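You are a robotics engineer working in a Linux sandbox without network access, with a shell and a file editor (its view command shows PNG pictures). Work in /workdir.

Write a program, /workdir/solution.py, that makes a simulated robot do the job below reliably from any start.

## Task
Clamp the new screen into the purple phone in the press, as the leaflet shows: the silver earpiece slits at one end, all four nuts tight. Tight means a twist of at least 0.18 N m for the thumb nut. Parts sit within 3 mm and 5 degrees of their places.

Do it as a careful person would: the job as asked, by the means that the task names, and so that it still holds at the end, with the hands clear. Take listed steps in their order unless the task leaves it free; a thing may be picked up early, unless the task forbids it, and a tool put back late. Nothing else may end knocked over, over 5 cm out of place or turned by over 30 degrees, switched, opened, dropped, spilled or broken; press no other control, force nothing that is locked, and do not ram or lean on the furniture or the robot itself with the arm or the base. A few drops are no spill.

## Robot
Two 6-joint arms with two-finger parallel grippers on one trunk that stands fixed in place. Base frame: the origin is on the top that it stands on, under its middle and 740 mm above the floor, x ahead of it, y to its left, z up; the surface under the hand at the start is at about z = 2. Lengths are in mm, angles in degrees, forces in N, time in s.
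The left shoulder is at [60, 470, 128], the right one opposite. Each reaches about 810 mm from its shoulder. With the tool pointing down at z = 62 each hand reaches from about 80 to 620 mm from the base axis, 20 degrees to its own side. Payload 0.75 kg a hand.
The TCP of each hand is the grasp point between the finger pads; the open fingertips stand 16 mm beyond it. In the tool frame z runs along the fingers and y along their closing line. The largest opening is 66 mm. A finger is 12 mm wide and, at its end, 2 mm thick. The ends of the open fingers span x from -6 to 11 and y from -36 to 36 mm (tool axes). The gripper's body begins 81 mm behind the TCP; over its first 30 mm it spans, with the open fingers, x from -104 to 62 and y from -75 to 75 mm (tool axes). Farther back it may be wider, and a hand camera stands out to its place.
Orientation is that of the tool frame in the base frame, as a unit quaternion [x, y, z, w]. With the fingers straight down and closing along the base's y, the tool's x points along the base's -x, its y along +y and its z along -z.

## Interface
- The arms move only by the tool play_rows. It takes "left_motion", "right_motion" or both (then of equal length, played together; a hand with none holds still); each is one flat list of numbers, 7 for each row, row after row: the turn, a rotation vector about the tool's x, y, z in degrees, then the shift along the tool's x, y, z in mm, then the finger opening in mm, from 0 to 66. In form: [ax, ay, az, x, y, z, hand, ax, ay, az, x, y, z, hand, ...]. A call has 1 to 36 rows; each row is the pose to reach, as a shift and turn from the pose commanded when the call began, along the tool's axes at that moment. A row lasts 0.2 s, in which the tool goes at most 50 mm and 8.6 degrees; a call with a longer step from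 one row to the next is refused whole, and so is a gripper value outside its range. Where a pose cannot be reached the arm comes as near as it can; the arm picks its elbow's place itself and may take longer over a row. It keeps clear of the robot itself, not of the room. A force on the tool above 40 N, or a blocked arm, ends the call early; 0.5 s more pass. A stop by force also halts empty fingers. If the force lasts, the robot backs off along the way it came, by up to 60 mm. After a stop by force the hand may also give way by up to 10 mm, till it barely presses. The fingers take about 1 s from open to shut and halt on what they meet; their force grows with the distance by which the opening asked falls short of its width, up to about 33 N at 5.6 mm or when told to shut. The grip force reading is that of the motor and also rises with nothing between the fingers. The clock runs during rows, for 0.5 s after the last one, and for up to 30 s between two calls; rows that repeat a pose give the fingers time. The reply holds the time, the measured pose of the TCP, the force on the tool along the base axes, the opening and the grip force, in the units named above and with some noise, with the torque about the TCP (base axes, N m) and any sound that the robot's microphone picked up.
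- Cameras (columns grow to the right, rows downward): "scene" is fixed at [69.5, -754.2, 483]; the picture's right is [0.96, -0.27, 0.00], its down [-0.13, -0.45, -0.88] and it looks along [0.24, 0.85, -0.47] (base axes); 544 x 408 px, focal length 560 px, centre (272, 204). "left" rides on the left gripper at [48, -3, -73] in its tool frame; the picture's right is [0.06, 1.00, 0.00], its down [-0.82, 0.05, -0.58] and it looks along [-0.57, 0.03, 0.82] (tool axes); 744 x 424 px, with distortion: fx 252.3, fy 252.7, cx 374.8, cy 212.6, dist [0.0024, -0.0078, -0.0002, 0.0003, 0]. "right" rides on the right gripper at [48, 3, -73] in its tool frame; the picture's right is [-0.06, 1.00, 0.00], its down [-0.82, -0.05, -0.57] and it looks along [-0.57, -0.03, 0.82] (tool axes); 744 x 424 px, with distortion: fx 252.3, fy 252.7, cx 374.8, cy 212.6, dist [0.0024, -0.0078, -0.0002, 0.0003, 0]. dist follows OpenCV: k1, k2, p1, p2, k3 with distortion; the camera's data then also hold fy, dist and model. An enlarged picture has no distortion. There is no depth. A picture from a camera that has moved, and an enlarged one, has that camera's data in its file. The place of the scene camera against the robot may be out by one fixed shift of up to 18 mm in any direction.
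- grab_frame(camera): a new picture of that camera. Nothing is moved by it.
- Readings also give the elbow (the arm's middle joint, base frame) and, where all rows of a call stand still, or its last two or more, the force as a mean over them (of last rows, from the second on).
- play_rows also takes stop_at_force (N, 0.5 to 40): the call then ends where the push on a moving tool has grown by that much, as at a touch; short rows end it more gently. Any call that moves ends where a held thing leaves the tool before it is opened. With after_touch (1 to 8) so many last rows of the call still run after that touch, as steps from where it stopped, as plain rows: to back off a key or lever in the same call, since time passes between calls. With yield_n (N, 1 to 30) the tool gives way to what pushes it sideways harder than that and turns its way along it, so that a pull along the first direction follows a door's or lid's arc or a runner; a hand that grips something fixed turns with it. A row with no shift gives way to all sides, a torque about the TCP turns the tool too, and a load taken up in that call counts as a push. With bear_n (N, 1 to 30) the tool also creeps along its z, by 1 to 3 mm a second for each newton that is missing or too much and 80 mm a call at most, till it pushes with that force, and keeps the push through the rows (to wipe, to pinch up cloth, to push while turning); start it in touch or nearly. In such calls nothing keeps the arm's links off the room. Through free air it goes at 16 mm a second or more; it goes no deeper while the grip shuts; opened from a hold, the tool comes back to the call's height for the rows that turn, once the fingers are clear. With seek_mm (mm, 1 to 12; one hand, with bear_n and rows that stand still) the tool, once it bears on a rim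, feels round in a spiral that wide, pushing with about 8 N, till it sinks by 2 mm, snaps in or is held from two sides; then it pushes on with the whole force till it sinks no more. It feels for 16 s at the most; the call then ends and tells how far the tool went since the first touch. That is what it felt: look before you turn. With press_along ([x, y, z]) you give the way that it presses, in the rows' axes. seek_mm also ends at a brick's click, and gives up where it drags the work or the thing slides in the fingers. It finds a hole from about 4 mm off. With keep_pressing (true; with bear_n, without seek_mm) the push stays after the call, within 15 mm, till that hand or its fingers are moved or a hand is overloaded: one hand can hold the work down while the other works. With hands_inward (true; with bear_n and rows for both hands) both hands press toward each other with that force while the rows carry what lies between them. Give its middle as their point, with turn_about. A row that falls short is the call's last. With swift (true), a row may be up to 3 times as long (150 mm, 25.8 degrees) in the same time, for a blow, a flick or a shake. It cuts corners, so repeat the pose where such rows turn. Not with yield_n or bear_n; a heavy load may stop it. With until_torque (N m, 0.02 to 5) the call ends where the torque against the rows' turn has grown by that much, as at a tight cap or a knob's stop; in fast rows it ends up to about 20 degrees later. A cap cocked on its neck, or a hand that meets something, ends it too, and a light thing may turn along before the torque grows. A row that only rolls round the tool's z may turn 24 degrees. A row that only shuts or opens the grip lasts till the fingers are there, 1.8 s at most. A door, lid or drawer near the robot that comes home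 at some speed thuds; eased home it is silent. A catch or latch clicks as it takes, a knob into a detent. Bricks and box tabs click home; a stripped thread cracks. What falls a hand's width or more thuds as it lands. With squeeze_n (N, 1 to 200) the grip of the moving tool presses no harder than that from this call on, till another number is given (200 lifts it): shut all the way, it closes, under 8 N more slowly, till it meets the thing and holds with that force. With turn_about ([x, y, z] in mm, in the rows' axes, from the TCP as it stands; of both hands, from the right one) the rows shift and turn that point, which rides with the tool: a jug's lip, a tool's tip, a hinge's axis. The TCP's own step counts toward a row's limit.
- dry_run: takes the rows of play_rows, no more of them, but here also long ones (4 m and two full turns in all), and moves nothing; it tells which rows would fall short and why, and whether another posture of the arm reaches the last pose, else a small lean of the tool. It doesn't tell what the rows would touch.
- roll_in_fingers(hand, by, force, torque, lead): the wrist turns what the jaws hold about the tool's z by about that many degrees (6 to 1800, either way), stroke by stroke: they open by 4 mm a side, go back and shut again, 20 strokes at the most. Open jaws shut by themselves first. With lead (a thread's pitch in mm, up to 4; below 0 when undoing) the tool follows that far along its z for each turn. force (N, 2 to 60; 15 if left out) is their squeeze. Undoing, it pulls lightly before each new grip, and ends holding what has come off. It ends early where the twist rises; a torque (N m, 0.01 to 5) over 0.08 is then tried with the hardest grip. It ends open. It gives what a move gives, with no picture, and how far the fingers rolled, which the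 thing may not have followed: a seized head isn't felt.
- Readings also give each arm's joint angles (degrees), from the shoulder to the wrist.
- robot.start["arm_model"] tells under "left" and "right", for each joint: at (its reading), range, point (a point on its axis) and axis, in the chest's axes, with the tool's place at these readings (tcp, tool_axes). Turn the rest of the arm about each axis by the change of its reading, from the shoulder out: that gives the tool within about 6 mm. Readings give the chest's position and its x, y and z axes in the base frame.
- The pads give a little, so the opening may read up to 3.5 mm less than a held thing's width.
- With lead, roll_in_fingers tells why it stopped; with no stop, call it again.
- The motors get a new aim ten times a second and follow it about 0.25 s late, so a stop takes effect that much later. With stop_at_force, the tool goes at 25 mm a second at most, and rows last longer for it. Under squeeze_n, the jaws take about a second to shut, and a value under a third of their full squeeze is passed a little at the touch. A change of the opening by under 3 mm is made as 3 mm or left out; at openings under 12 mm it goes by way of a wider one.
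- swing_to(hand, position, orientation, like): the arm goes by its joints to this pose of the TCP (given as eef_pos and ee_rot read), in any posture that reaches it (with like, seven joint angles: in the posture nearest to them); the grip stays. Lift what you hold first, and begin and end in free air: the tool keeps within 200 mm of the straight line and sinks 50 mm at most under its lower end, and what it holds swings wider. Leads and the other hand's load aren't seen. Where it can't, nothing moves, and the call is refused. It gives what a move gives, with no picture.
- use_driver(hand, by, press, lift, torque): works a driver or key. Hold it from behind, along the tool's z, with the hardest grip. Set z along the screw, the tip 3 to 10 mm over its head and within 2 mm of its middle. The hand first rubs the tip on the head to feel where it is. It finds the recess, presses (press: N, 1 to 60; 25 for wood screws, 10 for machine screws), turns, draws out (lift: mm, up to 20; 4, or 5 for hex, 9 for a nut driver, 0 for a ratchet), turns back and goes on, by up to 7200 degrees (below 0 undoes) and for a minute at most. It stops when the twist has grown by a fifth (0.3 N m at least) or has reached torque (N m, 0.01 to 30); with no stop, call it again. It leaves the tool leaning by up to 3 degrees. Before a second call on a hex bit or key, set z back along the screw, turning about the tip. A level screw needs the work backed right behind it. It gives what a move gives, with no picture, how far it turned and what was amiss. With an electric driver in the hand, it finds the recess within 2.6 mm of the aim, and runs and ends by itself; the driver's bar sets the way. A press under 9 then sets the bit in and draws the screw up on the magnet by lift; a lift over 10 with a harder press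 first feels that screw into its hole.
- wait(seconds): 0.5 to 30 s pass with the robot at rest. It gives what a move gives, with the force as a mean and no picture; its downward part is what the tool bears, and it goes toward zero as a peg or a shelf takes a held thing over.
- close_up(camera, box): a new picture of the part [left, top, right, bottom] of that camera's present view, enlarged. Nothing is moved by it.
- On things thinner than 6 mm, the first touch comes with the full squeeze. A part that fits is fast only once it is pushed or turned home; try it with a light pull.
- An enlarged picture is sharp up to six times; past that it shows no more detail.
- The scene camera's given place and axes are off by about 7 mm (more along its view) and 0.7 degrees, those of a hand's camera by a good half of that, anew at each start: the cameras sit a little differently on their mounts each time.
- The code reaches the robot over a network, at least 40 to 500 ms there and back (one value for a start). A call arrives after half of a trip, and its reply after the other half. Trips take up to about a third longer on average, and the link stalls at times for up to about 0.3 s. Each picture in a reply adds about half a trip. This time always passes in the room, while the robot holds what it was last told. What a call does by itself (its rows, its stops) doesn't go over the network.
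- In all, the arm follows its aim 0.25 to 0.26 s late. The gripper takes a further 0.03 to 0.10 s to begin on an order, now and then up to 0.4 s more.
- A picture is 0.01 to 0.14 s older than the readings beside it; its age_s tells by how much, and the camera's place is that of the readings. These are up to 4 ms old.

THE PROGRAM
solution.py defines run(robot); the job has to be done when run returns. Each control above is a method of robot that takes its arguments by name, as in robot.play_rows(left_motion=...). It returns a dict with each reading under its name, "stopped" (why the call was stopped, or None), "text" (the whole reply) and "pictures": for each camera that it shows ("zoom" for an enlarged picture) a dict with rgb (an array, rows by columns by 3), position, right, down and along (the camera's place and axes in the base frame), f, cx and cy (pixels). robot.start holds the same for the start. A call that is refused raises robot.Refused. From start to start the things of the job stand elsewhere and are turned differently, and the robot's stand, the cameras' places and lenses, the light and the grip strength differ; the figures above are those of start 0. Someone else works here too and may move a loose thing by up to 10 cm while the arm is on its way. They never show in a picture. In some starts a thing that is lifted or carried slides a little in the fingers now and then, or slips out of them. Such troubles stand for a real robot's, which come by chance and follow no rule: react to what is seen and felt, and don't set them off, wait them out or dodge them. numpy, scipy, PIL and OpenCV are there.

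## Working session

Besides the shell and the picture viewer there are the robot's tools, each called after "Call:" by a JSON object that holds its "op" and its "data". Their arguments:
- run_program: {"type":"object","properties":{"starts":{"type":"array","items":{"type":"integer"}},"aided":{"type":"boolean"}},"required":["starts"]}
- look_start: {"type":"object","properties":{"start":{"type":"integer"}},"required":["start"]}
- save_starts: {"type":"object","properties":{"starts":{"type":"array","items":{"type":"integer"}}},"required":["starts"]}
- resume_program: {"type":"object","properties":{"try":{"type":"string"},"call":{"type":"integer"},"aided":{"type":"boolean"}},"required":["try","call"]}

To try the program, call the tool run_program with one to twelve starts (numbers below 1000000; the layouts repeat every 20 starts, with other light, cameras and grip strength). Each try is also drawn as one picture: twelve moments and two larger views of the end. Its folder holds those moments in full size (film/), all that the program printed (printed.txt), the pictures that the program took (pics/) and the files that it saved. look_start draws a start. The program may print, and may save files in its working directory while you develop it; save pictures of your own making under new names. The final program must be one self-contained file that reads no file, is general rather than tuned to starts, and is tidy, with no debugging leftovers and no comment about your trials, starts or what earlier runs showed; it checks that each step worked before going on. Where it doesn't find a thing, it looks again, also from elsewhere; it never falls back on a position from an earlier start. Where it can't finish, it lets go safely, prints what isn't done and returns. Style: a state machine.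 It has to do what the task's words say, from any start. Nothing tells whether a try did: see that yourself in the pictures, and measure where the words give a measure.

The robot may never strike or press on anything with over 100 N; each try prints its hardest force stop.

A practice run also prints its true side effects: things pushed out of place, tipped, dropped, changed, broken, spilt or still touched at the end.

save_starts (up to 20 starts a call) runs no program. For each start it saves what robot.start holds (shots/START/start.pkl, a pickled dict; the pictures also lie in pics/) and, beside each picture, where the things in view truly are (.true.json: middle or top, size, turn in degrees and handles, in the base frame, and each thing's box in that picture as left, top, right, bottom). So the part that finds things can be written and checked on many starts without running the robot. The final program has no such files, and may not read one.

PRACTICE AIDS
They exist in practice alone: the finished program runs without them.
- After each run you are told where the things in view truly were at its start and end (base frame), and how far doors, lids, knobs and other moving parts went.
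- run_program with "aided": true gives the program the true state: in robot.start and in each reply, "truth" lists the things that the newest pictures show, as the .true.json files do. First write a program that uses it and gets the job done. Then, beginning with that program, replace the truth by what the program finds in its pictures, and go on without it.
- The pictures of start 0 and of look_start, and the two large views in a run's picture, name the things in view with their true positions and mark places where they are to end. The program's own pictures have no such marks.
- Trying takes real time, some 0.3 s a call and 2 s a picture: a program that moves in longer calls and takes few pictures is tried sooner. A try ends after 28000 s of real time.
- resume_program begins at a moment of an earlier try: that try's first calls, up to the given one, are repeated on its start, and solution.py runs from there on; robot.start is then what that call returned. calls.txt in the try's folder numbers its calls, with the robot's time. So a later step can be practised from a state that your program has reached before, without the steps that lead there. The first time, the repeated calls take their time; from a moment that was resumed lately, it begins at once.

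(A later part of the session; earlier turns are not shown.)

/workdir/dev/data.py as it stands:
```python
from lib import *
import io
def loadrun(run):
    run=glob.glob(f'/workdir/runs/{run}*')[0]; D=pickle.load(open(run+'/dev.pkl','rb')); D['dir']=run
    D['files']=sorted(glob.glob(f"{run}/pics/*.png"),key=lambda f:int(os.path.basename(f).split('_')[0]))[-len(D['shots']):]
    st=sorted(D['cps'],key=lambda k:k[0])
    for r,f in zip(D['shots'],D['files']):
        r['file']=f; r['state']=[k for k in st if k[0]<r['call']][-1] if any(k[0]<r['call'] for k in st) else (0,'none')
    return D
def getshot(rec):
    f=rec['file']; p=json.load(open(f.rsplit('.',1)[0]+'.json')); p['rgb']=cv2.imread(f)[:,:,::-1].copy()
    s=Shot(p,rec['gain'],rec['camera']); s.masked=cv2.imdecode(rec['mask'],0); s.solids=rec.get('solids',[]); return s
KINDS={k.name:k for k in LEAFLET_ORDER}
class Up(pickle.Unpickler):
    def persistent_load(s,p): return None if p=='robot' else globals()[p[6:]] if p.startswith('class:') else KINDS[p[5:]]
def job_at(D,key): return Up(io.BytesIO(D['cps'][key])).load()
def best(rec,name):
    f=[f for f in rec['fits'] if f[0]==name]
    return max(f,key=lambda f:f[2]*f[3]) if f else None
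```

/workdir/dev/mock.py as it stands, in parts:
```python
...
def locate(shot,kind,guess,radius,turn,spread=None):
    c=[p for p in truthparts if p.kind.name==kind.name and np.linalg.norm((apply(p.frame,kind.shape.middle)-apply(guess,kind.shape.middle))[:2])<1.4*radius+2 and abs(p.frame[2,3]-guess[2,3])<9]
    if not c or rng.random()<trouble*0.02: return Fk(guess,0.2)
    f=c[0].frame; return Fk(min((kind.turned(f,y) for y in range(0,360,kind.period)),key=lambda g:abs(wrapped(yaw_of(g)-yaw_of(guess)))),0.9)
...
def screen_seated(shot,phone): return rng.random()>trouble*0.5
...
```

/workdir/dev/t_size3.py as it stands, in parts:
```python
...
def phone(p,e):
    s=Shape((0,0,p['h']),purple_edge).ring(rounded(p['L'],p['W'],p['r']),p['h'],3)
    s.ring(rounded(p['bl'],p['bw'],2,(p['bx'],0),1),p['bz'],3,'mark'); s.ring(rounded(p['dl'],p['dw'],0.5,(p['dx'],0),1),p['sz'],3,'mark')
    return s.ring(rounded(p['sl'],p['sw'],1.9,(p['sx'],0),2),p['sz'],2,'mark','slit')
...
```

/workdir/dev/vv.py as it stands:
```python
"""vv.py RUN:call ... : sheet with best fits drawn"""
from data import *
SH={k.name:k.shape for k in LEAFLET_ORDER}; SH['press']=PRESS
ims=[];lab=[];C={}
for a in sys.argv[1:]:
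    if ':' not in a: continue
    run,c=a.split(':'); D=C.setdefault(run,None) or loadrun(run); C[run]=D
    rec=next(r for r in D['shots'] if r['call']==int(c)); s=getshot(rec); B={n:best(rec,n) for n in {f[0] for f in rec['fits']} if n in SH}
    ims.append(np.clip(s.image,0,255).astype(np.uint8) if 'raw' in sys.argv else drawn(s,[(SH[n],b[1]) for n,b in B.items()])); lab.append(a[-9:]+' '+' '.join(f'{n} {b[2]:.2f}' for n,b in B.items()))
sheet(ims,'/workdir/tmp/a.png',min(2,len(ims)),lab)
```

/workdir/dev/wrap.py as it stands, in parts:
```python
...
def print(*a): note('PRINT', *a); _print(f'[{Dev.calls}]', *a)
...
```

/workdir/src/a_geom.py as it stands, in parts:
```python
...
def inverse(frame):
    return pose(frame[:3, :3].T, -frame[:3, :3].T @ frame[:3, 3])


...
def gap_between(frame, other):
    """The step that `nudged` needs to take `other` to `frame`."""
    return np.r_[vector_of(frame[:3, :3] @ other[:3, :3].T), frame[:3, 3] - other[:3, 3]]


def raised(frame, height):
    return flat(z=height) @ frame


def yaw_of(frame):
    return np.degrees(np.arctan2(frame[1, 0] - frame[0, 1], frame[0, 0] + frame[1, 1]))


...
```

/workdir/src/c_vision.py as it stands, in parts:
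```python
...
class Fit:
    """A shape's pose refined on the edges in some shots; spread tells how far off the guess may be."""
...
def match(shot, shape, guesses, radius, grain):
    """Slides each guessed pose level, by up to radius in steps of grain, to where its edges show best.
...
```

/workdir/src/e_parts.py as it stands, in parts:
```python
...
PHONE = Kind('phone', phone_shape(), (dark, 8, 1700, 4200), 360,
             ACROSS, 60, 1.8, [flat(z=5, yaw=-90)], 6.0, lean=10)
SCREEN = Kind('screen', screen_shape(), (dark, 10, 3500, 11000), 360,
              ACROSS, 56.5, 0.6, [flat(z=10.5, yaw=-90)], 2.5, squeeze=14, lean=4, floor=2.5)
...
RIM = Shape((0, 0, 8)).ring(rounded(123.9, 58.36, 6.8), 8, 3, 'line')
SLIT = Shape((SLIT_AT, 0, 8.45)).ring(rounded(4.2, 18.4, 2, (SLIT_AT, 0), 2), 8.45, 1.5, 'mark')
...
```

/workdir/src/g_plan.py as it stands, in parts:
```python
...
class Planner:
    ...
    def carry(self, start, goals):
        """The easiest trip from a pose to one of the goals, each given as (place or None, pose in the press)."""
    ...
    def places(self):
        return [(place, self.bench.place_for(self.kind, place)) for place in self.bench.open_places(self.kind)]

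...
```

```bash
cd /workdir && grep -l "heard" runs/029*/notes.txt; grep -h "heard" runs/029*/notes.txt | sed -E 's/.*(heard[^,}]*).*/\1/' | sort | uniq -c; for d in runs/026_start30 runs/029_start3[23678]; do echo $d $(grep -h "fingers (0,)" $d/notes.txt | sed -E 's/.*squeeze_n.: ([0-9]+).*grip (.*)/\1 \2/' | awk 'NF==2{s[$1]+=$2;n[$1]++} END{for(k in s) printf "%s:%.1f ",k,s[k]/n[k]}'); done; awk '/STATE approach phone/{f=1} f{print; n++} n>118{exit}' runs/029_start32/notes.txt | grep -v "STATE \(grasp\|bring\|align\|recover\|choose\|insert\|release\)\|ODD" | sed -E 's/ trim \[[^]]*\]//; s/ dq \[[^]]*\]//' | cut -c1-170
```

```text
runs/026_start30 14:11.9 20:22.0 30:22.1 200:22.0
runs/029_start32 14:5.3 20:16.4 30:33.1 200:33.0
runs/029_start33 14:11.9 20:16.3 30:32.8 200:32.9
runs/029_start36 14:12.2 20:16.5 30:26.4 200:26.1
runs/029_start37 14:11.1 20:20.9 30:21.2 200:21.0
runs/029_start38 14:11.1 20:15.4 30:31.0 200:31.0
[214 311] STATE approach phone left place 0 cost 3.2 lean 4 hand yaw -90
[215 315]   move l 12 to [303.5 250.1  44.2] miss [-0.1  -0.11 -0.08  0.7  -1.71  0.99] F [3.5, -5.0, 0.1] w 66.0
[216 315]   locate phone q0.97 n211 [303.19 255.18   1.97] gap [ 0.19  1.34 -0.07  0.38  0.4   0.53] tilt 0.3
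[217 316]   move l 2 to [303.  251.9  17.7] miss [-0.09 -0.03  0.07 -0.16 -0.33 -0.11] F [0.6, -0.9, -0.6] w 66.0
[218 316]   locate phone q0.93 n201 [303.04 255.23   2.05] gap [-0.14 -0.13 -0.04 -0.14  0.05  0.08] tilt 0.4
[219 318]   hover 1 miss [ 0.27  0.3  -0.13  0.08  0.27 -1.45] F [0.0, -1.1, 3.5]
[220 319]   sink z 4.5 miss [ 0.26  0.31  0.01 -0.53  0.78 -0.24] F [2.0, -0.9, 3.2] w 66.0
[221 320]   fingers (0,) {'squeeze_n': 20} w 59.6 grip 19.3
[222 321]   move l 4 to [302.1 254.8  23. ] miss [-0.03  0.02 -0.16 -0.5   1.52 -1.19] F [1.7, -1.7, -1.4] w 59.6
[223 324] PRINT Setback in bring: the left arm was stopped: stopped in row 7 (left hand): the held thing left the tool; the commanded pose is now the measured one
[224 324]   fingers (0,) {} w 0.0 grip 0.0
[225 326]   fingers (72.0,) {} w 66.0 grip 0.0
[227 329]   move l 4 to [287.2 172.2  73.6] miss [ 0.05 -0.06 -0.07  0.7   0.87 -0.99] F [0.2, -0.1, -1.0] w 66.0
[227 329] STATE seek
[227 329] PRINT The phone is not where it should be.
[228 332]   move l 11 to [261.7 205.9 226.3] miss [ 0.44  0.39  0.04 -0.56 -0.22 -3.73] F [-2.1, 2.5, -2.8] w 13.6
[230 332]   locate phone q0.96 n228 [295.72 216.33   1.81] gap [  2.72  -2.75 -89.84   1.37  -7.67  -1.19] tilt 3.5
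[230 332]   locate phone q0.96 n228 [295.66 216.34   2.04] gap [  2.74  -2.35 -89.79   3.59  -8.28 -10.96] tilt 3.2
[230 332]   locate phone q0.96 n228 [295.58 216.36   2.28] gap [  2.76  -1.93 -89.73   5.8   -8.89 -20.72] tilt 3.0
[230 332]   locate phone q0.65 n154 [289.75 220.25  23.93] gap [ -8.64   7.75 -89.86   2.25  -5.62  -9.07] tilt 10.4
[230 332]   locate phone q0.42 n101 [284.47 225.49  37.57] gap [ -3.1    2.96 -89.87  -0.75  -1.01  -5.43] tilt 3.9
[230 332]   locate phone q0.41 n97 [280.24 230.48  54.29] gap [-11.47   9.05 -90.08  -2.7    3.36   1.29] tilt 13.1
[230 332]   locate phone q0.31 n74 [281.5  232.81  62.31] gap [  0.29   1.29 -89.73   0.84   5.06  -0.69] tilt 1.2
[230 332]   locate phone q0.29 n70 [277.85 233.6   72.87] gap [  5.95   0.59 -89.45  -0.53   5.22  -0.13] tilt 5.4
[230 332] STATE approach phone left place 0 cost 3.2 lean 4 hand yaw -90
[231 341]   move l 13 to [296.2 211.9  43. ] miss [-0.12 -0.02 -0.48  0.62 -1.41 -0.59] F [1.8, -1.6, -0.5] w 66.0
[232 341]   locate phone q0.94 n203 [295.92 216.59   2.  ] gap [-0.06  2.93  0.01  0.2   0.27  0.19] tilt 0.6
[233 342]   move l 2 to [295.3 213.3  17.9] miss [ 0.07  0.16 -0.02 -0.59 -0.27  0.09] F [-1.9, 1.1, -1.8] w 66.0
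[234 342]   locate phone q0.89 n193 [295.68 216.78   2.03] gap [ 0.06  0.16 -0.08 -0.24  0.19  0.02] tilt 0.4
[235 344]   hover 1 miss [-0.3  -0.33 -0.04 -0.23 -0.86  1.03] F [0.5, -1.6, 3.3]
[236 345]   sink z 4.4 miss [-0.35 -0.27  0.08 -0.46 -0.64 -0.27] F [0.7, -1.4, 2.2] w 66.0
[237 346]   fingers (0,) {'squeeze_n': 20} w 59.6 grip 18.4
[238 348]   move l 4 to [294.8 215.3  23.8] miss [ 0.15 -0.12  0.18 -0.62  1.75 -0.28] F [0.2, 0.6, -0.9] w 59.6
[239 352]   move l 14 to [197.4  27.5  46.4] miss [ 0.13  0.08 -0.32 -2.6  -1.53  1.33] F [-0.7, 1.7, -1.2] w 59.6
[240 352]   locate phone q0.91 n186 [197.34  30.72  44.29] gap [ 0.24 -0.26  0.03 -0.08  0.26 -0.04] tilt 0.4
[241 352]   press q0.97 n68 [-0.12  0.12  0.02 -0.08  0.12  0.12] sd [0.06 0.09 0.1 ]
[243 355] PRINT Setback in align: the left arm was stopped: stopped in row 5 (left hand): the held thing left the tool; the commanded pose is now the measured one
[244 356]   fingers (0,) {} w 14.3 grip 0.0
[245 358]   fingers (72.0,) {} w 66.0 grip 0.0
[247 360]   move l 4 to [200.2  28.7  53.2] miss [-0.21 -0.03 -0.01  1.23 -0.46 -1.61] F [3.0, -3.8, -0.8] w 66.0
[247 360] STATE seek
[247 360] PRINT The phone is not where it should be.
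[248 363]   move l 9 to [187.4  70.  228.8] miss [ 0.3   0.03  0.18  0.64 -0.5  -1.24] F [1.1, -4.3, 1.4] w 13.6
[250 363]   locate phone q0.39 n40 [315.82  -1.43   0.41] gap [ 13.28   1.11 177.48  -4.17  -8.37  -2.59] tilt 8.6
[250 363]   locate phone q0.28 n49 [290.73   1.82  10.98] gap [  -3.12    0.64 -179.64  -24.21   -8.73   -2.02] tilt 2.0
[250 363]   locate phone q0.29 n50 [287.13   3.67  19.55] gap [  9.43   4.29 179.43 -22.75 -10.5   -3.45] tilt 6.6
[250 363]   locate phone q0.23 n39 [285.41   7.33  31.47] gap [  -4.79   -3.11 -178.54  -19.42  -10.45   -1.53] tilt 3.7
[250 363]   locate phone q0.33 n55 [285.66  12.44  45.15] gap [  -1.46   -0.15 -179.16  -14.11   -8.96    2.15] tilt 0.9
[250 363]   locate phone q0.32 n55 [281.87  14.4   50.77] gap [   0.43    0.92 -179.02  -12.85  -10.62   -2.23] tilt 0.7
[250 363]   locate phone q0.25 n43 [275.56  17.89  62.24] gap [  2.29   2.18 179.44 -14.11 -10.74  -0.76] tilt 2.0
[250 363]   locate phone q0.31 n53 [269.7   21.61  71.79] gap [  1.77  -1.23 178.08 -14.91 -10.64  -1.21] tilt 1.4
[251 363]   locate phone q0.13 n6 [171.56 -15.15   1.73] gap [  0.03  -0.74  10.31 -30.86 -38.43  -1.27] tilt 0.7
[251 363]   locate phone q0.96 n189 [198.77  32.62  22.95] gap [  1.8   -1.91 -89.86  -2.44   6.26   9.95] tilt 2.4
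[251 363]   locate phone q0.96 n190 [198.69  32.74  23.41] gap [  1.72  -1.4  -89.85  -1.3    3.3    0.41] tilt 2.0
[251 363]   locate phone q0.97 n192 [198.57  32.96  24.12] gap [  1.57  -0.52 -89.81  -0.2    0.43  -8.88] tilt 1.5
[251 363]   locate phone q0.96 n190 [198.44  33.17  24.75] gap [  1.35   0.47 -89.72   0.89  -2.44 -18.25] tilt 1.3
[251 363]   locate phone q0.56 n100 [197.36  33.53  43.67] gap [ -6.52   0.58 -90.01   1.03  -5.16  -9.33] tilt 5.9
[251 363]   locate phone q0.39 n70 [198.    39.69  64.49] gap [  2.41   0.87 -89.9    2.89  -2.09   1.49] tilt 2.3
[251 363]   locate phone q0.34 n65 [188.65  50.02  69.37] gap [ -6.13   5.1  -89.9   -5.24   5.16  -3.63] tilt 7.2
[251 363] STATE approach phone right place 0 cost 3.0 lean 4 hand yaw 90
[252 384]   move l 16 to [362.  469.5 239.8] miss [-0.07 -0.39 -0.29  1.96 -0.45  1.82] F [4.9, -0.9, 3.3] w 13.6
[253 389]   move r 17 to [193.6  35.1  68. ] miss [ 0.39 -0.04  0.45 -5.   -0.81  2.06] F [-0.5, -0.2, 0.9] w 65.6
[254 389]   locate phone q0.92 n178 [199.06  32.51  23.04] gap [-0.32  0.12 -0.06  0.49 -0.45 -1.08] tilt 1.3
[254 389] STATE inspect
[255 391]   move r 2 to [192.8  33.2  76. ] miss [ 0.1  -0.02  0.02 -0.74 -1.98 -1.  ] F [1.9, 5.2, -0.5] w 65.6
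[256 392]   move r 1 to [192.4  14.8  72.2] miss [-0.54 -0.12  0.4  -0.54 -3.43 -2.61] F [0.2, -1.8, -2.2] w 65.6
[257 392]   locate phone q0.92 n218 [199.03  32.43  23.44] gap [-0.19  0.42  0.01 -0.03 -0.08  0.39] tilt 0.8
[258 392]   press q0.89 n117 [ 0.04 -0.   -0.04  0.38  0.01  0.18] sd [0.07 0.11 0.14]
[258 392]   MIS inspect phone [1.31 0.25 0.79 0.17] [-1.27  0.32  0.25]
[258 392] STATE approach screen right place 0 cost 2.3 lean 0 hand yaw 90
[259 395]   move r 9 to [318.2 -35.4  49. ] miss [ 0.16 -0.34  0.23 -1.98 -0.12  2.34] F [1.5, 2.7, 0.5] w 65.6
[260 395]   locate screen q1.00 n113 [320.35 -39.74   9.12] gap [ 1.15  1.7   0.04  0.13 -1.47  0.42] tilt 0.1
[261 396]   move r 2 to [318.6 -38.7  22.3] miss [ 0.07 -0.28  0.02 -1.73 -1.97  1.18] F [-0.2, -0.5, -0.1] w 65.6
[262 396]   locate screen q1.00 n120 [320.48 -39.83   8.97] gap [-0.02 -0.05 -0.01  0.13 -0.1  -0.15] tilt 0.1
[266 403]   hover 4 miss [-0.18 -0.12  0.43 -0.06  0.64 -0.27] F [1.7, 0.6, 2.9]
[267 404]   sink z 10.0 miss [-0.1  -0.17  0.43 -0.42  0.36  0.07] F [1.3, 1.2, 3.5] w 65.6
[268 405]   fingers (0,) {'squeeze_n': 14} w 55.9 grip 12.3
[269 407]   move r 4 to [317.8 -41.7  26.1] miss [-0.53  0.09  0.05 -1.68 -3.93 -2.92] F [-1.3, -2.7, -1.5] w 55.9
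[270 410]   move r 12 to [196.4  35.3  45.7] miss [-0.09 -0.07  0.3  -2.63 -0.15  0.64] F [1.0, 6.5, 0.3] w 55.9
[271 410]   locate screen q0.95 n90 [196.55  32.57  45.66] gap [ 0.49  0.22 -0.39  0.14  0.29  0.02] tilt 0.4
[272 410]   press q0.99 n68 [-0.03  0.02  0.09 -0.19 -0.46  0.09] sd [0.07 0.09 0.1 ]
[273 412]   hover 1 miss [-0.25  0.31  0.12 -0.4  -0.37  0.26] F [0.7, 2.0, 2.6]
[274 412]   locate screen q0.83 n79 [198.41  31.6   33.87] gap [-0.   -0.03  0.09 -0.04  0.    0.01] tilt 0.4
[275 412]   press q0.94 n75 [ 0.06  0.04 -0.12  0.06  0.04  0.38] sd [0.06 0.06 0.08]
[278 417]   hover 3 miss [-0.1   0.02  0.09 -0.48  0.15 -0.15] F [0.7, 0.3, 2.4]
[279 418]   sink z 29.9 miss [-0.   -0.    0.09 -0.66  0.58  1.17] F [1.0, 0.6, 5.5] w 55.9
[279 418]   MIS insert screen [0.88 2.15 0.   0.09] [-0.65  0.58  2.15]
[280 419]   move r 3 to [197.5  33.   36.8] miss [-0.29  0.08 -0.   -0.57 -2.28 -2.21] F [1.1, 3.6, -1.4] w 55.9
[281 419]   locate screen q0.75 n71 [197.71  30.3   36.89] gap [ 0.01 -0.09 -0.01  0.02  0.    0.05] tilt 0.2
[282 419]   press q0.98 n80 [-0.05 -0.02  0.06  0.03  0.09  0.08] sd [0.06 0.07 0.08]
[283 421]   hover 1 miss [-0.08  0.02  0.12 -0.49  0.12  0.21] F [0.8, 0.6, 2.7]
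[284 421]   locate screen q0.82 n78 [198.37  32.22  33.66] gap [ 0.04 -0.01  0.06 -0.08 -0.01 -0.14] tilt 0.1
[285 421]   press q0.96 n77 [ 0.03  0.02 -0.01  0.08  0.04  0.49] sd [0.06 0.06 0.08]
[287 424]   hover 2 miss [-0.01 -0.27 -0.03  0.19  0.22  0.98] F [0.2, -1.6, 1.9]
[288 426]   sink z 30.0 miss [ 0.08 -0.29 -0.02  0.33  1.35  0.95] F [0.2, 1.2, 2.8] w 55.9
[288 426]   MIS insert screen [1.39 1.98 0.3  0.02] [0.33 1.35 1.98]
[289 427]   move r 3 to [198.8  34.2  36.6] miss [-0.1   0.02 -0.01 -0.34 -2.03 -2.3 ] F [0.5, 3.2, -0.3] w 55.9
[290 427]   locate screen q0.81 n77 [198.97  31.45  36.58] gap [ 0.03  0.02  0.02 -0.03 -0.01 -0.09] tilt 0.2
[291 427]   press q0.96 n78 [ 0.08 -0.02  0.    0.1  -0.2   0.18] sd [0.06 0.06 0.08]
```

```bash
cd /workdir && awk '/^\[29[2-9] /{f=1} /STATE approach top pad/{f=0} f' runs/029_start32/notes.txt | grep -E "MIS|SEATED|fingers \(0|sink|STATE approach" | sed -E 's/ trim \[[^]]*\]//; s/ dq \[[^]]*\]//; s/miss \[ *[-0-9.]+ +[-0-9.]+ +[-0-9.]+/miss [/' | cut -c1-110 | head -90; cd dev; python3 - <<'E'
from data import *
D=loadrun('029_start32'); print([r['call'] for r in D['shots'] if 'phone' in r])
E
```

```text
[294 431]   fingers (0,) {} w 16.7 grip 0.0
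[301 445] STATE approach screen left place 0 cost 5.2 lean 0 hand yaw -90
[307 456]   MIS inspect screen [1.96 3.19 0.79 0.13] [-0.12 -1.95  3.19]
[308 456]   SEATED False
[308 456] STATE approach screen left place 0 cost 5.2 lean 0 hand yaw -90
[317 467]   sink z 33.5 miss [  0.53 -0.87  0.36] F [0.0, -1.7, 3.3] w 66.0
[318 468]   sink z 32.7 miss [  0.43 -0.32 -0.62] F [0.3, -2.6, 2.6] w 66.0
[322 473] STATE approach screen right place 0 cost 5.2 lean 0 hand yaw 90
[329 486]   MIS inspect screen [4.63 4.27 0.2  0.1 ] [ 2.68 -3.78  4.27]
[330 486]   SEATED False
[330 486] STATE approach screen right place 0 cost 5.2 lean 0 hand yaw 90
[339 497]   sink z 32.8 miss [  1.31  0.92  0.57] F [0.7, 2.1, 3.1] w 66.0
[340 498]   sink z 31.9 miss [  1.11  0.53  0.23] F [0.6, 2.0, 1.9] w 66.0
[341 499]   fingers (0,) {'squeeze_n': 14} w 55.9 grip 11.8
[343 501]   fingers (0,) {} w 20.7 grip 0.1
[350 514] STATE approach screen left place 0 cost 8.2 lean 0 hand yaw -90
[356 525]   MIS inspect screen [4.57 3.   0.9  0.35] [ 2.99 -3.46  3.  ]
[357 525]   SEATED False
[357 525] STATE approach screen left place 0 cost 8.2 lean 0 hand yaw -90
[364 534]   sink z 33.0 miss [  0.12 -0.06  0.27] F [-0.1, -2.5, 2.5] w 66.0
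[365 534]   fingers (0,) {'squeeze_n': 14} w 50.8 grip 0.2
[367 538] STATE approach screen right place 0 cost 8.2 lean 0 hand yaw 90
[374 550]   MIS inspect screen [4.34 2.43 1.65 0.57] [ 2.39 -3.62  2.43]
[375 550]   SEATED False
[375 550] STATE approach screen right place 0 cost 8.2 lean 0 hand yaw 90
[381 557]   sink z 33.4 miss [ -0.39  0.25  0.79] F [0.6, 3.0, 2.9] w 65.6
[382 558]   sink z 32.2 miss [ -0.39  0.25  1.47] F [-0.3, 1.7, 3.5] w 65.6
[383 558]   fingers (0,) {'squeeze_n': 14} w 53.7 grip 0.2
[388 563]   fingers (0,) {} w 0.0 grip 20.6
[394 575] STATE approach screen left place 0 cost 16.9 lean 0 hand yaw -90
[399 597] STATE approach screen left place 0 cost 15.3 lean 0 hand yaw -90
[405 614]   MIS inspect screen [4.64 5.69 1.35 0.34] [ 2.99 -3.55  5.69]
[406 614]   SEATED False
[406 614] STATE approach screen left place 0 cost 11.2 lean 0 hand yaw -90
[413 626]   sink z 33.3 miss [  0.56  0.31  0.91] F [0.0, -1.8, 2.5] w 65.6
[414 627]   sink z 32.0 miss [ 0.55 0.41 0.35] F [0.3, -1.0, 1.8] w 65.6
[415 628]   fingers (0,) {'squeeze_n': 14} w 43.3 grip 0.0
[417 632] STATE approach screen right place 0 cost 11.2 lean 0 hand yaw 90
[424 644]   MIS inspect screen [5.54 2.57 3.22 1.13] [ 3.88 -3.95  2.57]
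[425 644]   SEATED False
[425 644] STATE approach screen right place 0 cost 11.2 lean 0 hand yaw 90
[434 656]   sink z 32.7 miss [ -0.5  -0.48  0.03] F [0.4, 1.1, 2.1] w 65.6
[435 656]   fingers (0,) {'squeeze_n': 14} w 59.6 grip 11.7
[437 659] STATE approach screen right place 0 cost 14.2 lean 0 hand yaw 90
[443 665]   MIS inspect screen [5.37 2.97 1.39 0.73] [ 3.43 -4.13  2.97]
[444 665]   SEATED False
[444 665] STATE approach screen right place 0 cost 14.2 lean 0 hand yaw 90
[450 673]   sink z 32.4 miss [ -0.37 -0.18  0.14] F [1.2, 2.5, 2.8] w 66.0
[454 679] STATE approach screen left place 0 cost 15.0 lean 4 hand yaw -90
[461 693]   MIS inspect screen [4.15 2.91 0.47 0.21] [ 2.69 -3.16  2.91]
[462 693]   SEATED False
[462 693] STATE approach screen left place 0 cost 14.2 lean 0 hand yaw -90
[469 702]   sink z 32.1 miss [  0.21 -0.93  0.18] F [0.1, -1.9, 3.7] w 66.0
[470 704]   fingers (0,) {'squeeze_n': 14} w 47.5 grip 0.0
[472 706] STATE approach screen left place 0 cost 17.2 lean 0 hand yaw -90
[478 713]   MIS inspect screen [4.78 3.15 0.74 0.05] [ 2.77 -3.89  3.15]
[479 713]   SEATED False
[479 713] STATE approach screen left place 0 cost 17.2 lean 0 hand yaw -90
[486 722]   sink z 32.6 miss [  0.41  0.12 -0.33] F [-0.4, -1.7, 2.5] w 66.0
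[487 723]   fingers (0,) {'squeeze_n': 14} w 56.3 grip 3.4
[489 725]   fingers (0,) {} w 18.7 grip 0.1
[495 732] STATE approach screen right place 0 cost 17.2 lean 0 hand yaw 90
[502 750]   MIS inspect screen [5.04 3.25 4.33 0.42] [ 2.41 -4.43  3.25]
[503 750]   SEATED False
[503 750] STATE approach screen right place 0 cost 17.2 lean 0 hand yaw 90
[509 758]   sink z 32.1 miss [  0.05  0.09 -0.61] F [0.7, 1.2, 1.5] w 65.6
[510 760]   fingers (0,) {'squeeze_n': 14} w 32.1 grip 0.1
[512 764] STATE approach screen right place 0 cost 20.2 lean 0 hand yaw 90
[518 769]   MIS inspect screen [4.21 2.88 2.49 1.16] [ 3.16 -2.78  2.88]
[519 769]   SEATED False
[519 769] STATE approach screen left place 0 cost 20.2 lean 0 hand yaw -90
[527 786]   sink z 33.7 miss [  0.55  0.61  0.1 ] F [-0.5, -1.7, 2.8] w 66.0
[528 788]   fingers (0,) {'squeeze_n': 14} w 38.9 grip 0.1
[530 791] STATE approach screen right place 0 cost 20.2 lean 0 hand yaw 90
[537 804]   MIS inspect screen [3.81 3.92 0.47 0.4 ] [ 2.51 -2.86  3.92]
[538 804]   SEATED False
[538 804] STATE approach screen right place 0 cost 20.2 lean 0 hand yaw 90
[544 812]   sink z 34.0 miss [ -0.38  0.85  0.87] F [0.0, 2.0, 2.6] w 66.0
[545 813]   sink z 32.8 miss [ -0.49  0.09 -0.56] F [-0.2, -0.3, 2.1] w 66.0
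[549 819] STATE approach screen left place 0 cost 23.2 lean 0 hand yaw -90
[556 832]   MIS inspect screen [2.89 3.13 0.74 0.8 ] [0.91 2.75 3.13]
[557 832]   SEATED True
[308, 330, 357, 375, 406, 425, 444, 462, 479, 503, 519, 538, 557]
```

```bash
cd /workdir/dev && python3 vv.py 029_start32:308 029_start32:330 029_start32:425 029_start32:557 029_start34:196 029_start34:197 raw
```

```text
(no output)
```

View /workdir/tmp/a.png

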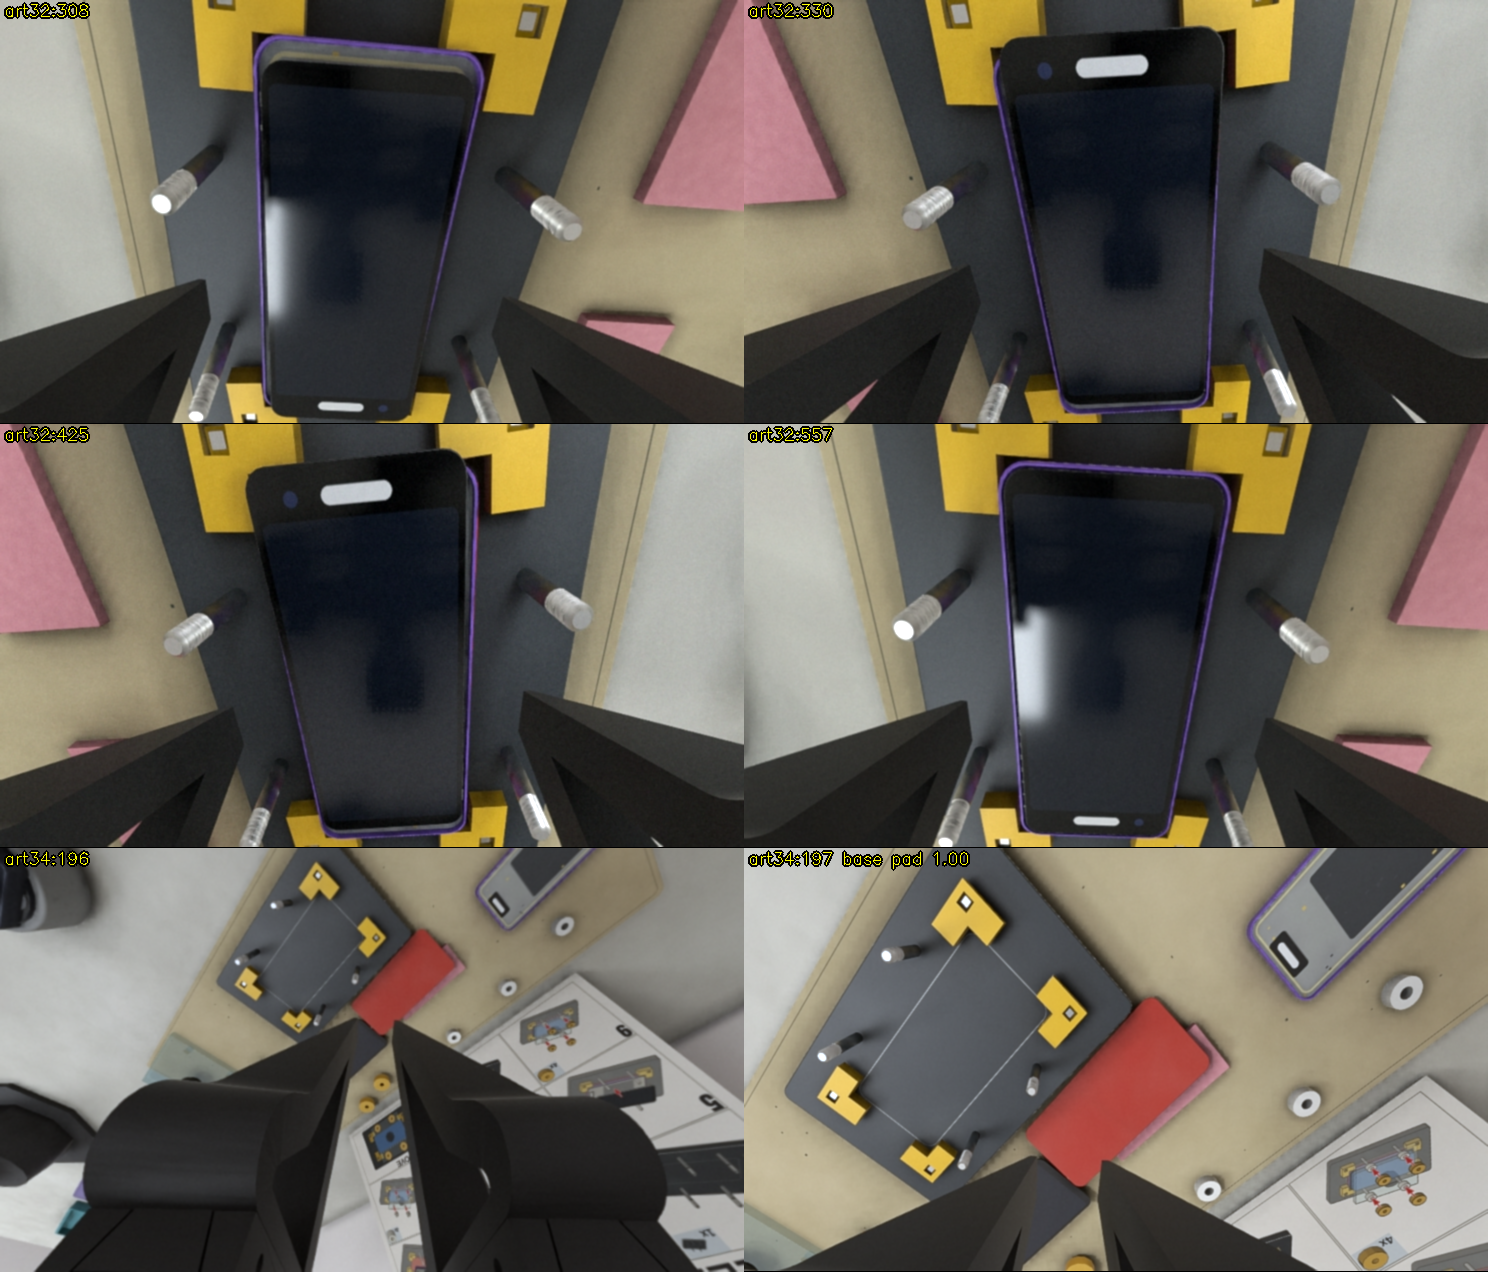

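```bash
cd /workdir/dev && cat > t_slide2.py <<'E'
from data import *
np.set_printoptions(precision=1,suppress=True,linewidth=220)
R={}
for d in sorted(glob.glob('/workdir/runs/02[469]_*')):
    run=os.path.basename(d); D=loadrun(run); keys=sorted(D['cps'],key=lambda k:k[0]); L={c:(n,kw,r) for c,n,kw,r in D['log']}
    prev=None
    for k,k2 in zip(keys,keys[1:]):
        try:
            if k[1]=='align' and prev=='bring':
                a,b=job_at(D,k),job_at(D,k2)
                g=gap_between(inverse(b.carry.grip),inverse(a.carry.grip)); R.setdefault(a.carry.part.kind.name,[]).append(g[5])
            if k2[1]=='recover' and k[1] in('bring','align','grasp','insert'):
                r=L[k2[0]][2]
                if r.get('stopped') and 'left the tool' in r['stopped']:
                    a=job_at(D,k); t0=[kk for kk in keys if kk[1]=='grasp' and kk[0]<=k[0]][-1][0]
                    print(run,k2[0],k[1],a.carry.part.kind.name,'since grasp',round(r['t']-L[t0+2][2]['t'],1),'z',r[a.carry.arm.name+'_eef_pos'][2]-17,'w',r[a.carry.arm.name+'_grip_width'])
        except Exception as e: pass
        prev=k[1]
for k,v in R.items(): print(k,len(v),np.sort(v)[[0,1,2,len(v)//2,-3,-2,-1]])
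E
python3 t_slide2.py
```

```text
026_start21 487 bring thumb nut since grasp 4.1 z 112.5 w 0.0
026_start22 570 bring thumb nut since grasp 3.8 z 106.5 w 0.0
026_start23 226 bring phone since grasp 9.1 z 115.69999999999999 w 12.6
026_start24 209 bring phone since grasp 4.6 z 118.9 w 3.0
026_start24 235 align phone since grasp 19.3 z 32.8 w 0.0
026_start26 275 bring phone since grasp 6.8 z 119.1 w 24.6
029_start32 223 bring phone since grasp 4.2 z 56.8 w 25.7
029_start32 243 align phone since grasp 9.0 z 39.4 w 37.4
029_start32 293 align screen since grasp 25.8 z 34.3 w 32.8
029_start32 319 grasp screen since grasp 1.6 z 36.8 w 41.1
029_start32 342 grasp screen since grasp 2.6 z 37.8 w 36.1
029_start32 451 grasp screen since grasp 0.0 z 31.299999999999997 w 36.5
029_start32 488 grasp screen since grasp 1.4 z 46.0 w 33.2
029_start32 546 grasp screen since grasp 2.0 z 31.0 w 33.2
029_start34 190 bring base pad since grasp 4.2 z 77.8 w 34.6
corner stop 75 [-0.9 -0.8 -0.8 -0.1  1.2  1.6  1.7]
base pad 17 [-0.5 -0.4 -0.3 -0.1  0.1  0.1  0.1]
phone 16 [-0.5 -0.4 -0.3 -0.1  0.   0.   2.7]
screen 17 [-0.5 -0.3 -0.3 -0.1  0.2  0.3  0.3]
top pad 37 [0.1 0.1 0.1 2.3 3.  3.2 3.6]
pressure plate 22 [-0.4 -0.4 -0.3 -0.   0.3  0.3  0.3]
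spacer 64 [-4.5 -1.6 -1.1  0.   0.3  0.6  3.1]
thumb nut 74 [-1.1 -0.9 -0.8  0.1  1.2  1.3  1.4]
```

```bash
cd /workdir/dev && cat > t_off.py <<'E'
from data import *
np.set_printoptions(precision=1,suppress=True,linewidth=220)
for d in sorted(glob.glob('/workdir/runs/02[69]_*')):
    run=os.path.basename(d); D=loadrun(run)
    for rec in [r for r in D['shots'] if 'phone' in r]:
        shot=getshot(rec); phone=rec['phone']; goal=phone@inverse(PHONE.places[0])@SCREEN.places[0]
        rim = Fit([shot], RIM, phone, (0.3, 0.3, 1, 2, 2, 0.5), reaches=(10, 6, 4, 2))
        slit = Fit([shot], SLIT, match(shot,SLIT,[rim.frame],7,0.4)[0][1], (0.01, 0.01, 0.01, 3, 3, 0.01))
        f=locate(shot,SCREEN,raised(goal,1.0),8,3,(0.3,0.3,3,4,4,0.02))
        g=inverse(goal)@f.frame
        print(run,rec['call'],screen_seated(shot,phone),f'rim q{rim.quality:.2f}',(inverse(phone)@rim.frame)[:3,3],f'slit q{slit.quality:.2f}',(inverse(rim.frame)@slit.frame)[:2,3],f'| screen q{f.quality:.2f}',g[:3,3],round(yaw_of(g),1))
E
python3 t_off.py
```

```text
026_start20 273 True rim q0.97 [-0.7  1.2  0.8] slit q1.00 [-0.3 -0.4] | screen q0.66 [-1.3  1.6  1. ] -0.8
026_start21 270 True rim q0.99 [ 0.1 -0.3  0.9] slit q1.00 [-0.3 -0.1] | screen q0.54 [-0.2 -0.8  1. ] 0.3
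026_start22 246 True rim q1.00 [0.1 0.1 1.1] slit q1.00 [-0.7 -0.3] | screen q0.78 [-0.6 -0.5  1. ] 0.0
026_start24 275 True rim q0.97 [0.5 0.2 1. ] slit q0.96 [-0.4  0.2] | screen q0.69 [0.  0.7 1. ] 0.1
026_start25 274 True rim q0.97 [ 0.2 -0.1  0.9] slit q1.00 [-0.8 -0.4] | screen q0.71 [-0.5 -0.6  1. ] 0.2
026_start26 352 True rim q0.98 [-0.3  0.3  0.8] slit q1.00 [-0.9  0.2] | screen q0.61 [-0.9  0.3  1. ] 0.6
026_start27 242 True rim q0.97 [-0.5  0.3  1.1] slit q1.00 [-0.1 -0. ] | screen q0.68 [-1.  -0.2  1. ] 0.2
026_start28 268 False rim q0.46 [-0.1 -0.7 -0.2] slit q1.00 [-0.2 -0.5] | screen q0.89 [-0.3 -1.   1. ] 0.1
026_start28 287 True rim q0.95 [-1.5  0.5  0.8] slit q1.00 [-0.9  0.5] | screen q0.54 [-2.1  0.3  1. ] 0.8
026_start29 278 True rim q0.99 [ 0.3 -0.2  1. ] slit q1.00 [-0.7  0.4] | screen q0.81 [-0.4  0.3  1. ] 0.1
026_start30 296 True rim q0.97 [-0.4 -0.3  1. ] slit q1.00 [0.  0.4] | screen q0.67 [-0.3  0.2  1. ] 0.2
026_start31 267 True rim q0.99 [-0.4  0.5  0.9] slit q1.00 [-0.8  0.3] | screen q0.64 [-1.   0.4  1. ] 0.6
029_start32 308 False rim q0.70 [-1.   0.2  1. ] slit q1.00 [5.3 1.7] | screen q0.47 [-1.2 -0.4  1. ] -0.1
029_start32 330 False rim q0.72 [0.9 2.8 1.4] slit q1.00 [ 2.8 -1.3] | screen q0.70 [3.8 2.3 1. ] -0.3
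029_start32 357 False rim q0.68 [-0.5  3.2  0.6] slit q1.00 [ 6.1 -1.9] | screen q0.47 [3.6 2.2 1. ] -0.3
029_start32 375 False rim q0.72 [0.9 2.7 1.4] slit q1.00 [ 2.8 -1.3] | screen q0.71 [3.7 2.2 1. ] -0.4
029_start32 406 False rim q0.68 [0.8 3.  1. ] slit q1.00 [ 2.9 -1.7] | screen q0.75 [3.6 2.4 1. ] -0.8
029_start32 425 False rim q0.66 [0.9 2.9 1.2] slit q1.00 [3.1 1.8] | screen q0.84 [4.1 4.  1. ] 1.0
029_start32 444 False rim q0.66 [0.8 2.6 1.5] slit q1.00 [2.7 1.5] | screen q0.82 [3.6 3.5 1. ] 0.8
029_start32 462 False rim q0.78 [-0.6  2.8  1.1] slit q1.00 [ 5.4 -0.3] | screen q0.55 [3.6 3.2 1. ] -0.4
029_start32 479 False rim q0.65 [-0.4  3.2  0.9] slit q1.00 [ 6.2 -1.7] | screen q0.44 [4.1 2.3 1. ] -0.3
029_start32 503 False rim q0.24 [-1.8  2.4 -0.4] slit q0.86 [6.  1.8] | screen q0.58 [4.3 2.2 1. ] 0.5
029_start32 519 False rim q0.78 [2.  2.4 1.9] slit q1.00 [0.8 1.3] | screen q0.71 [2.8 2.9 1. ] 1.5
029_start32 538 False rim q0.72 [1.  2.6 1.6] slit q1.00 [1.9 1.2] | screen q0.64 [2.9 3.  1. ] 1.4
029_start32 557 True rim q0.99 [-0.5  1.1  1.2] slit q1.00 [-0.8  0.3] | screen q0.74 [-1.1  1.6  1. ] 0.8
029_start33 261 True rim q0.97 [ 0.4 -0.2  1. ] slit q1.00 [-0.7 -0.5] | screen q0.71 [-0.2 -0.8  1. ] -0.0
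029_start36 245 True rim q0.99 [ 0.4 -0.4  0.9] slit q1.00 [-0.3  0.1] | screen q0.57 [0.1 0.1 1. ] -0.1
029_start37 258 True rim q0.99 [-0.5 -0.1  0.6] slit q1.00 [-0.1 -0.1] | screen q0.77 [-1.1 -0.5  1. ] 0.1
029_start38 237 True rim q1.00 [-0.2 -1.1  1. ] slit q1.00 [-0.2  0.4] | screen q0.84 [-0.8 -0.6  1. ] -0.8
```

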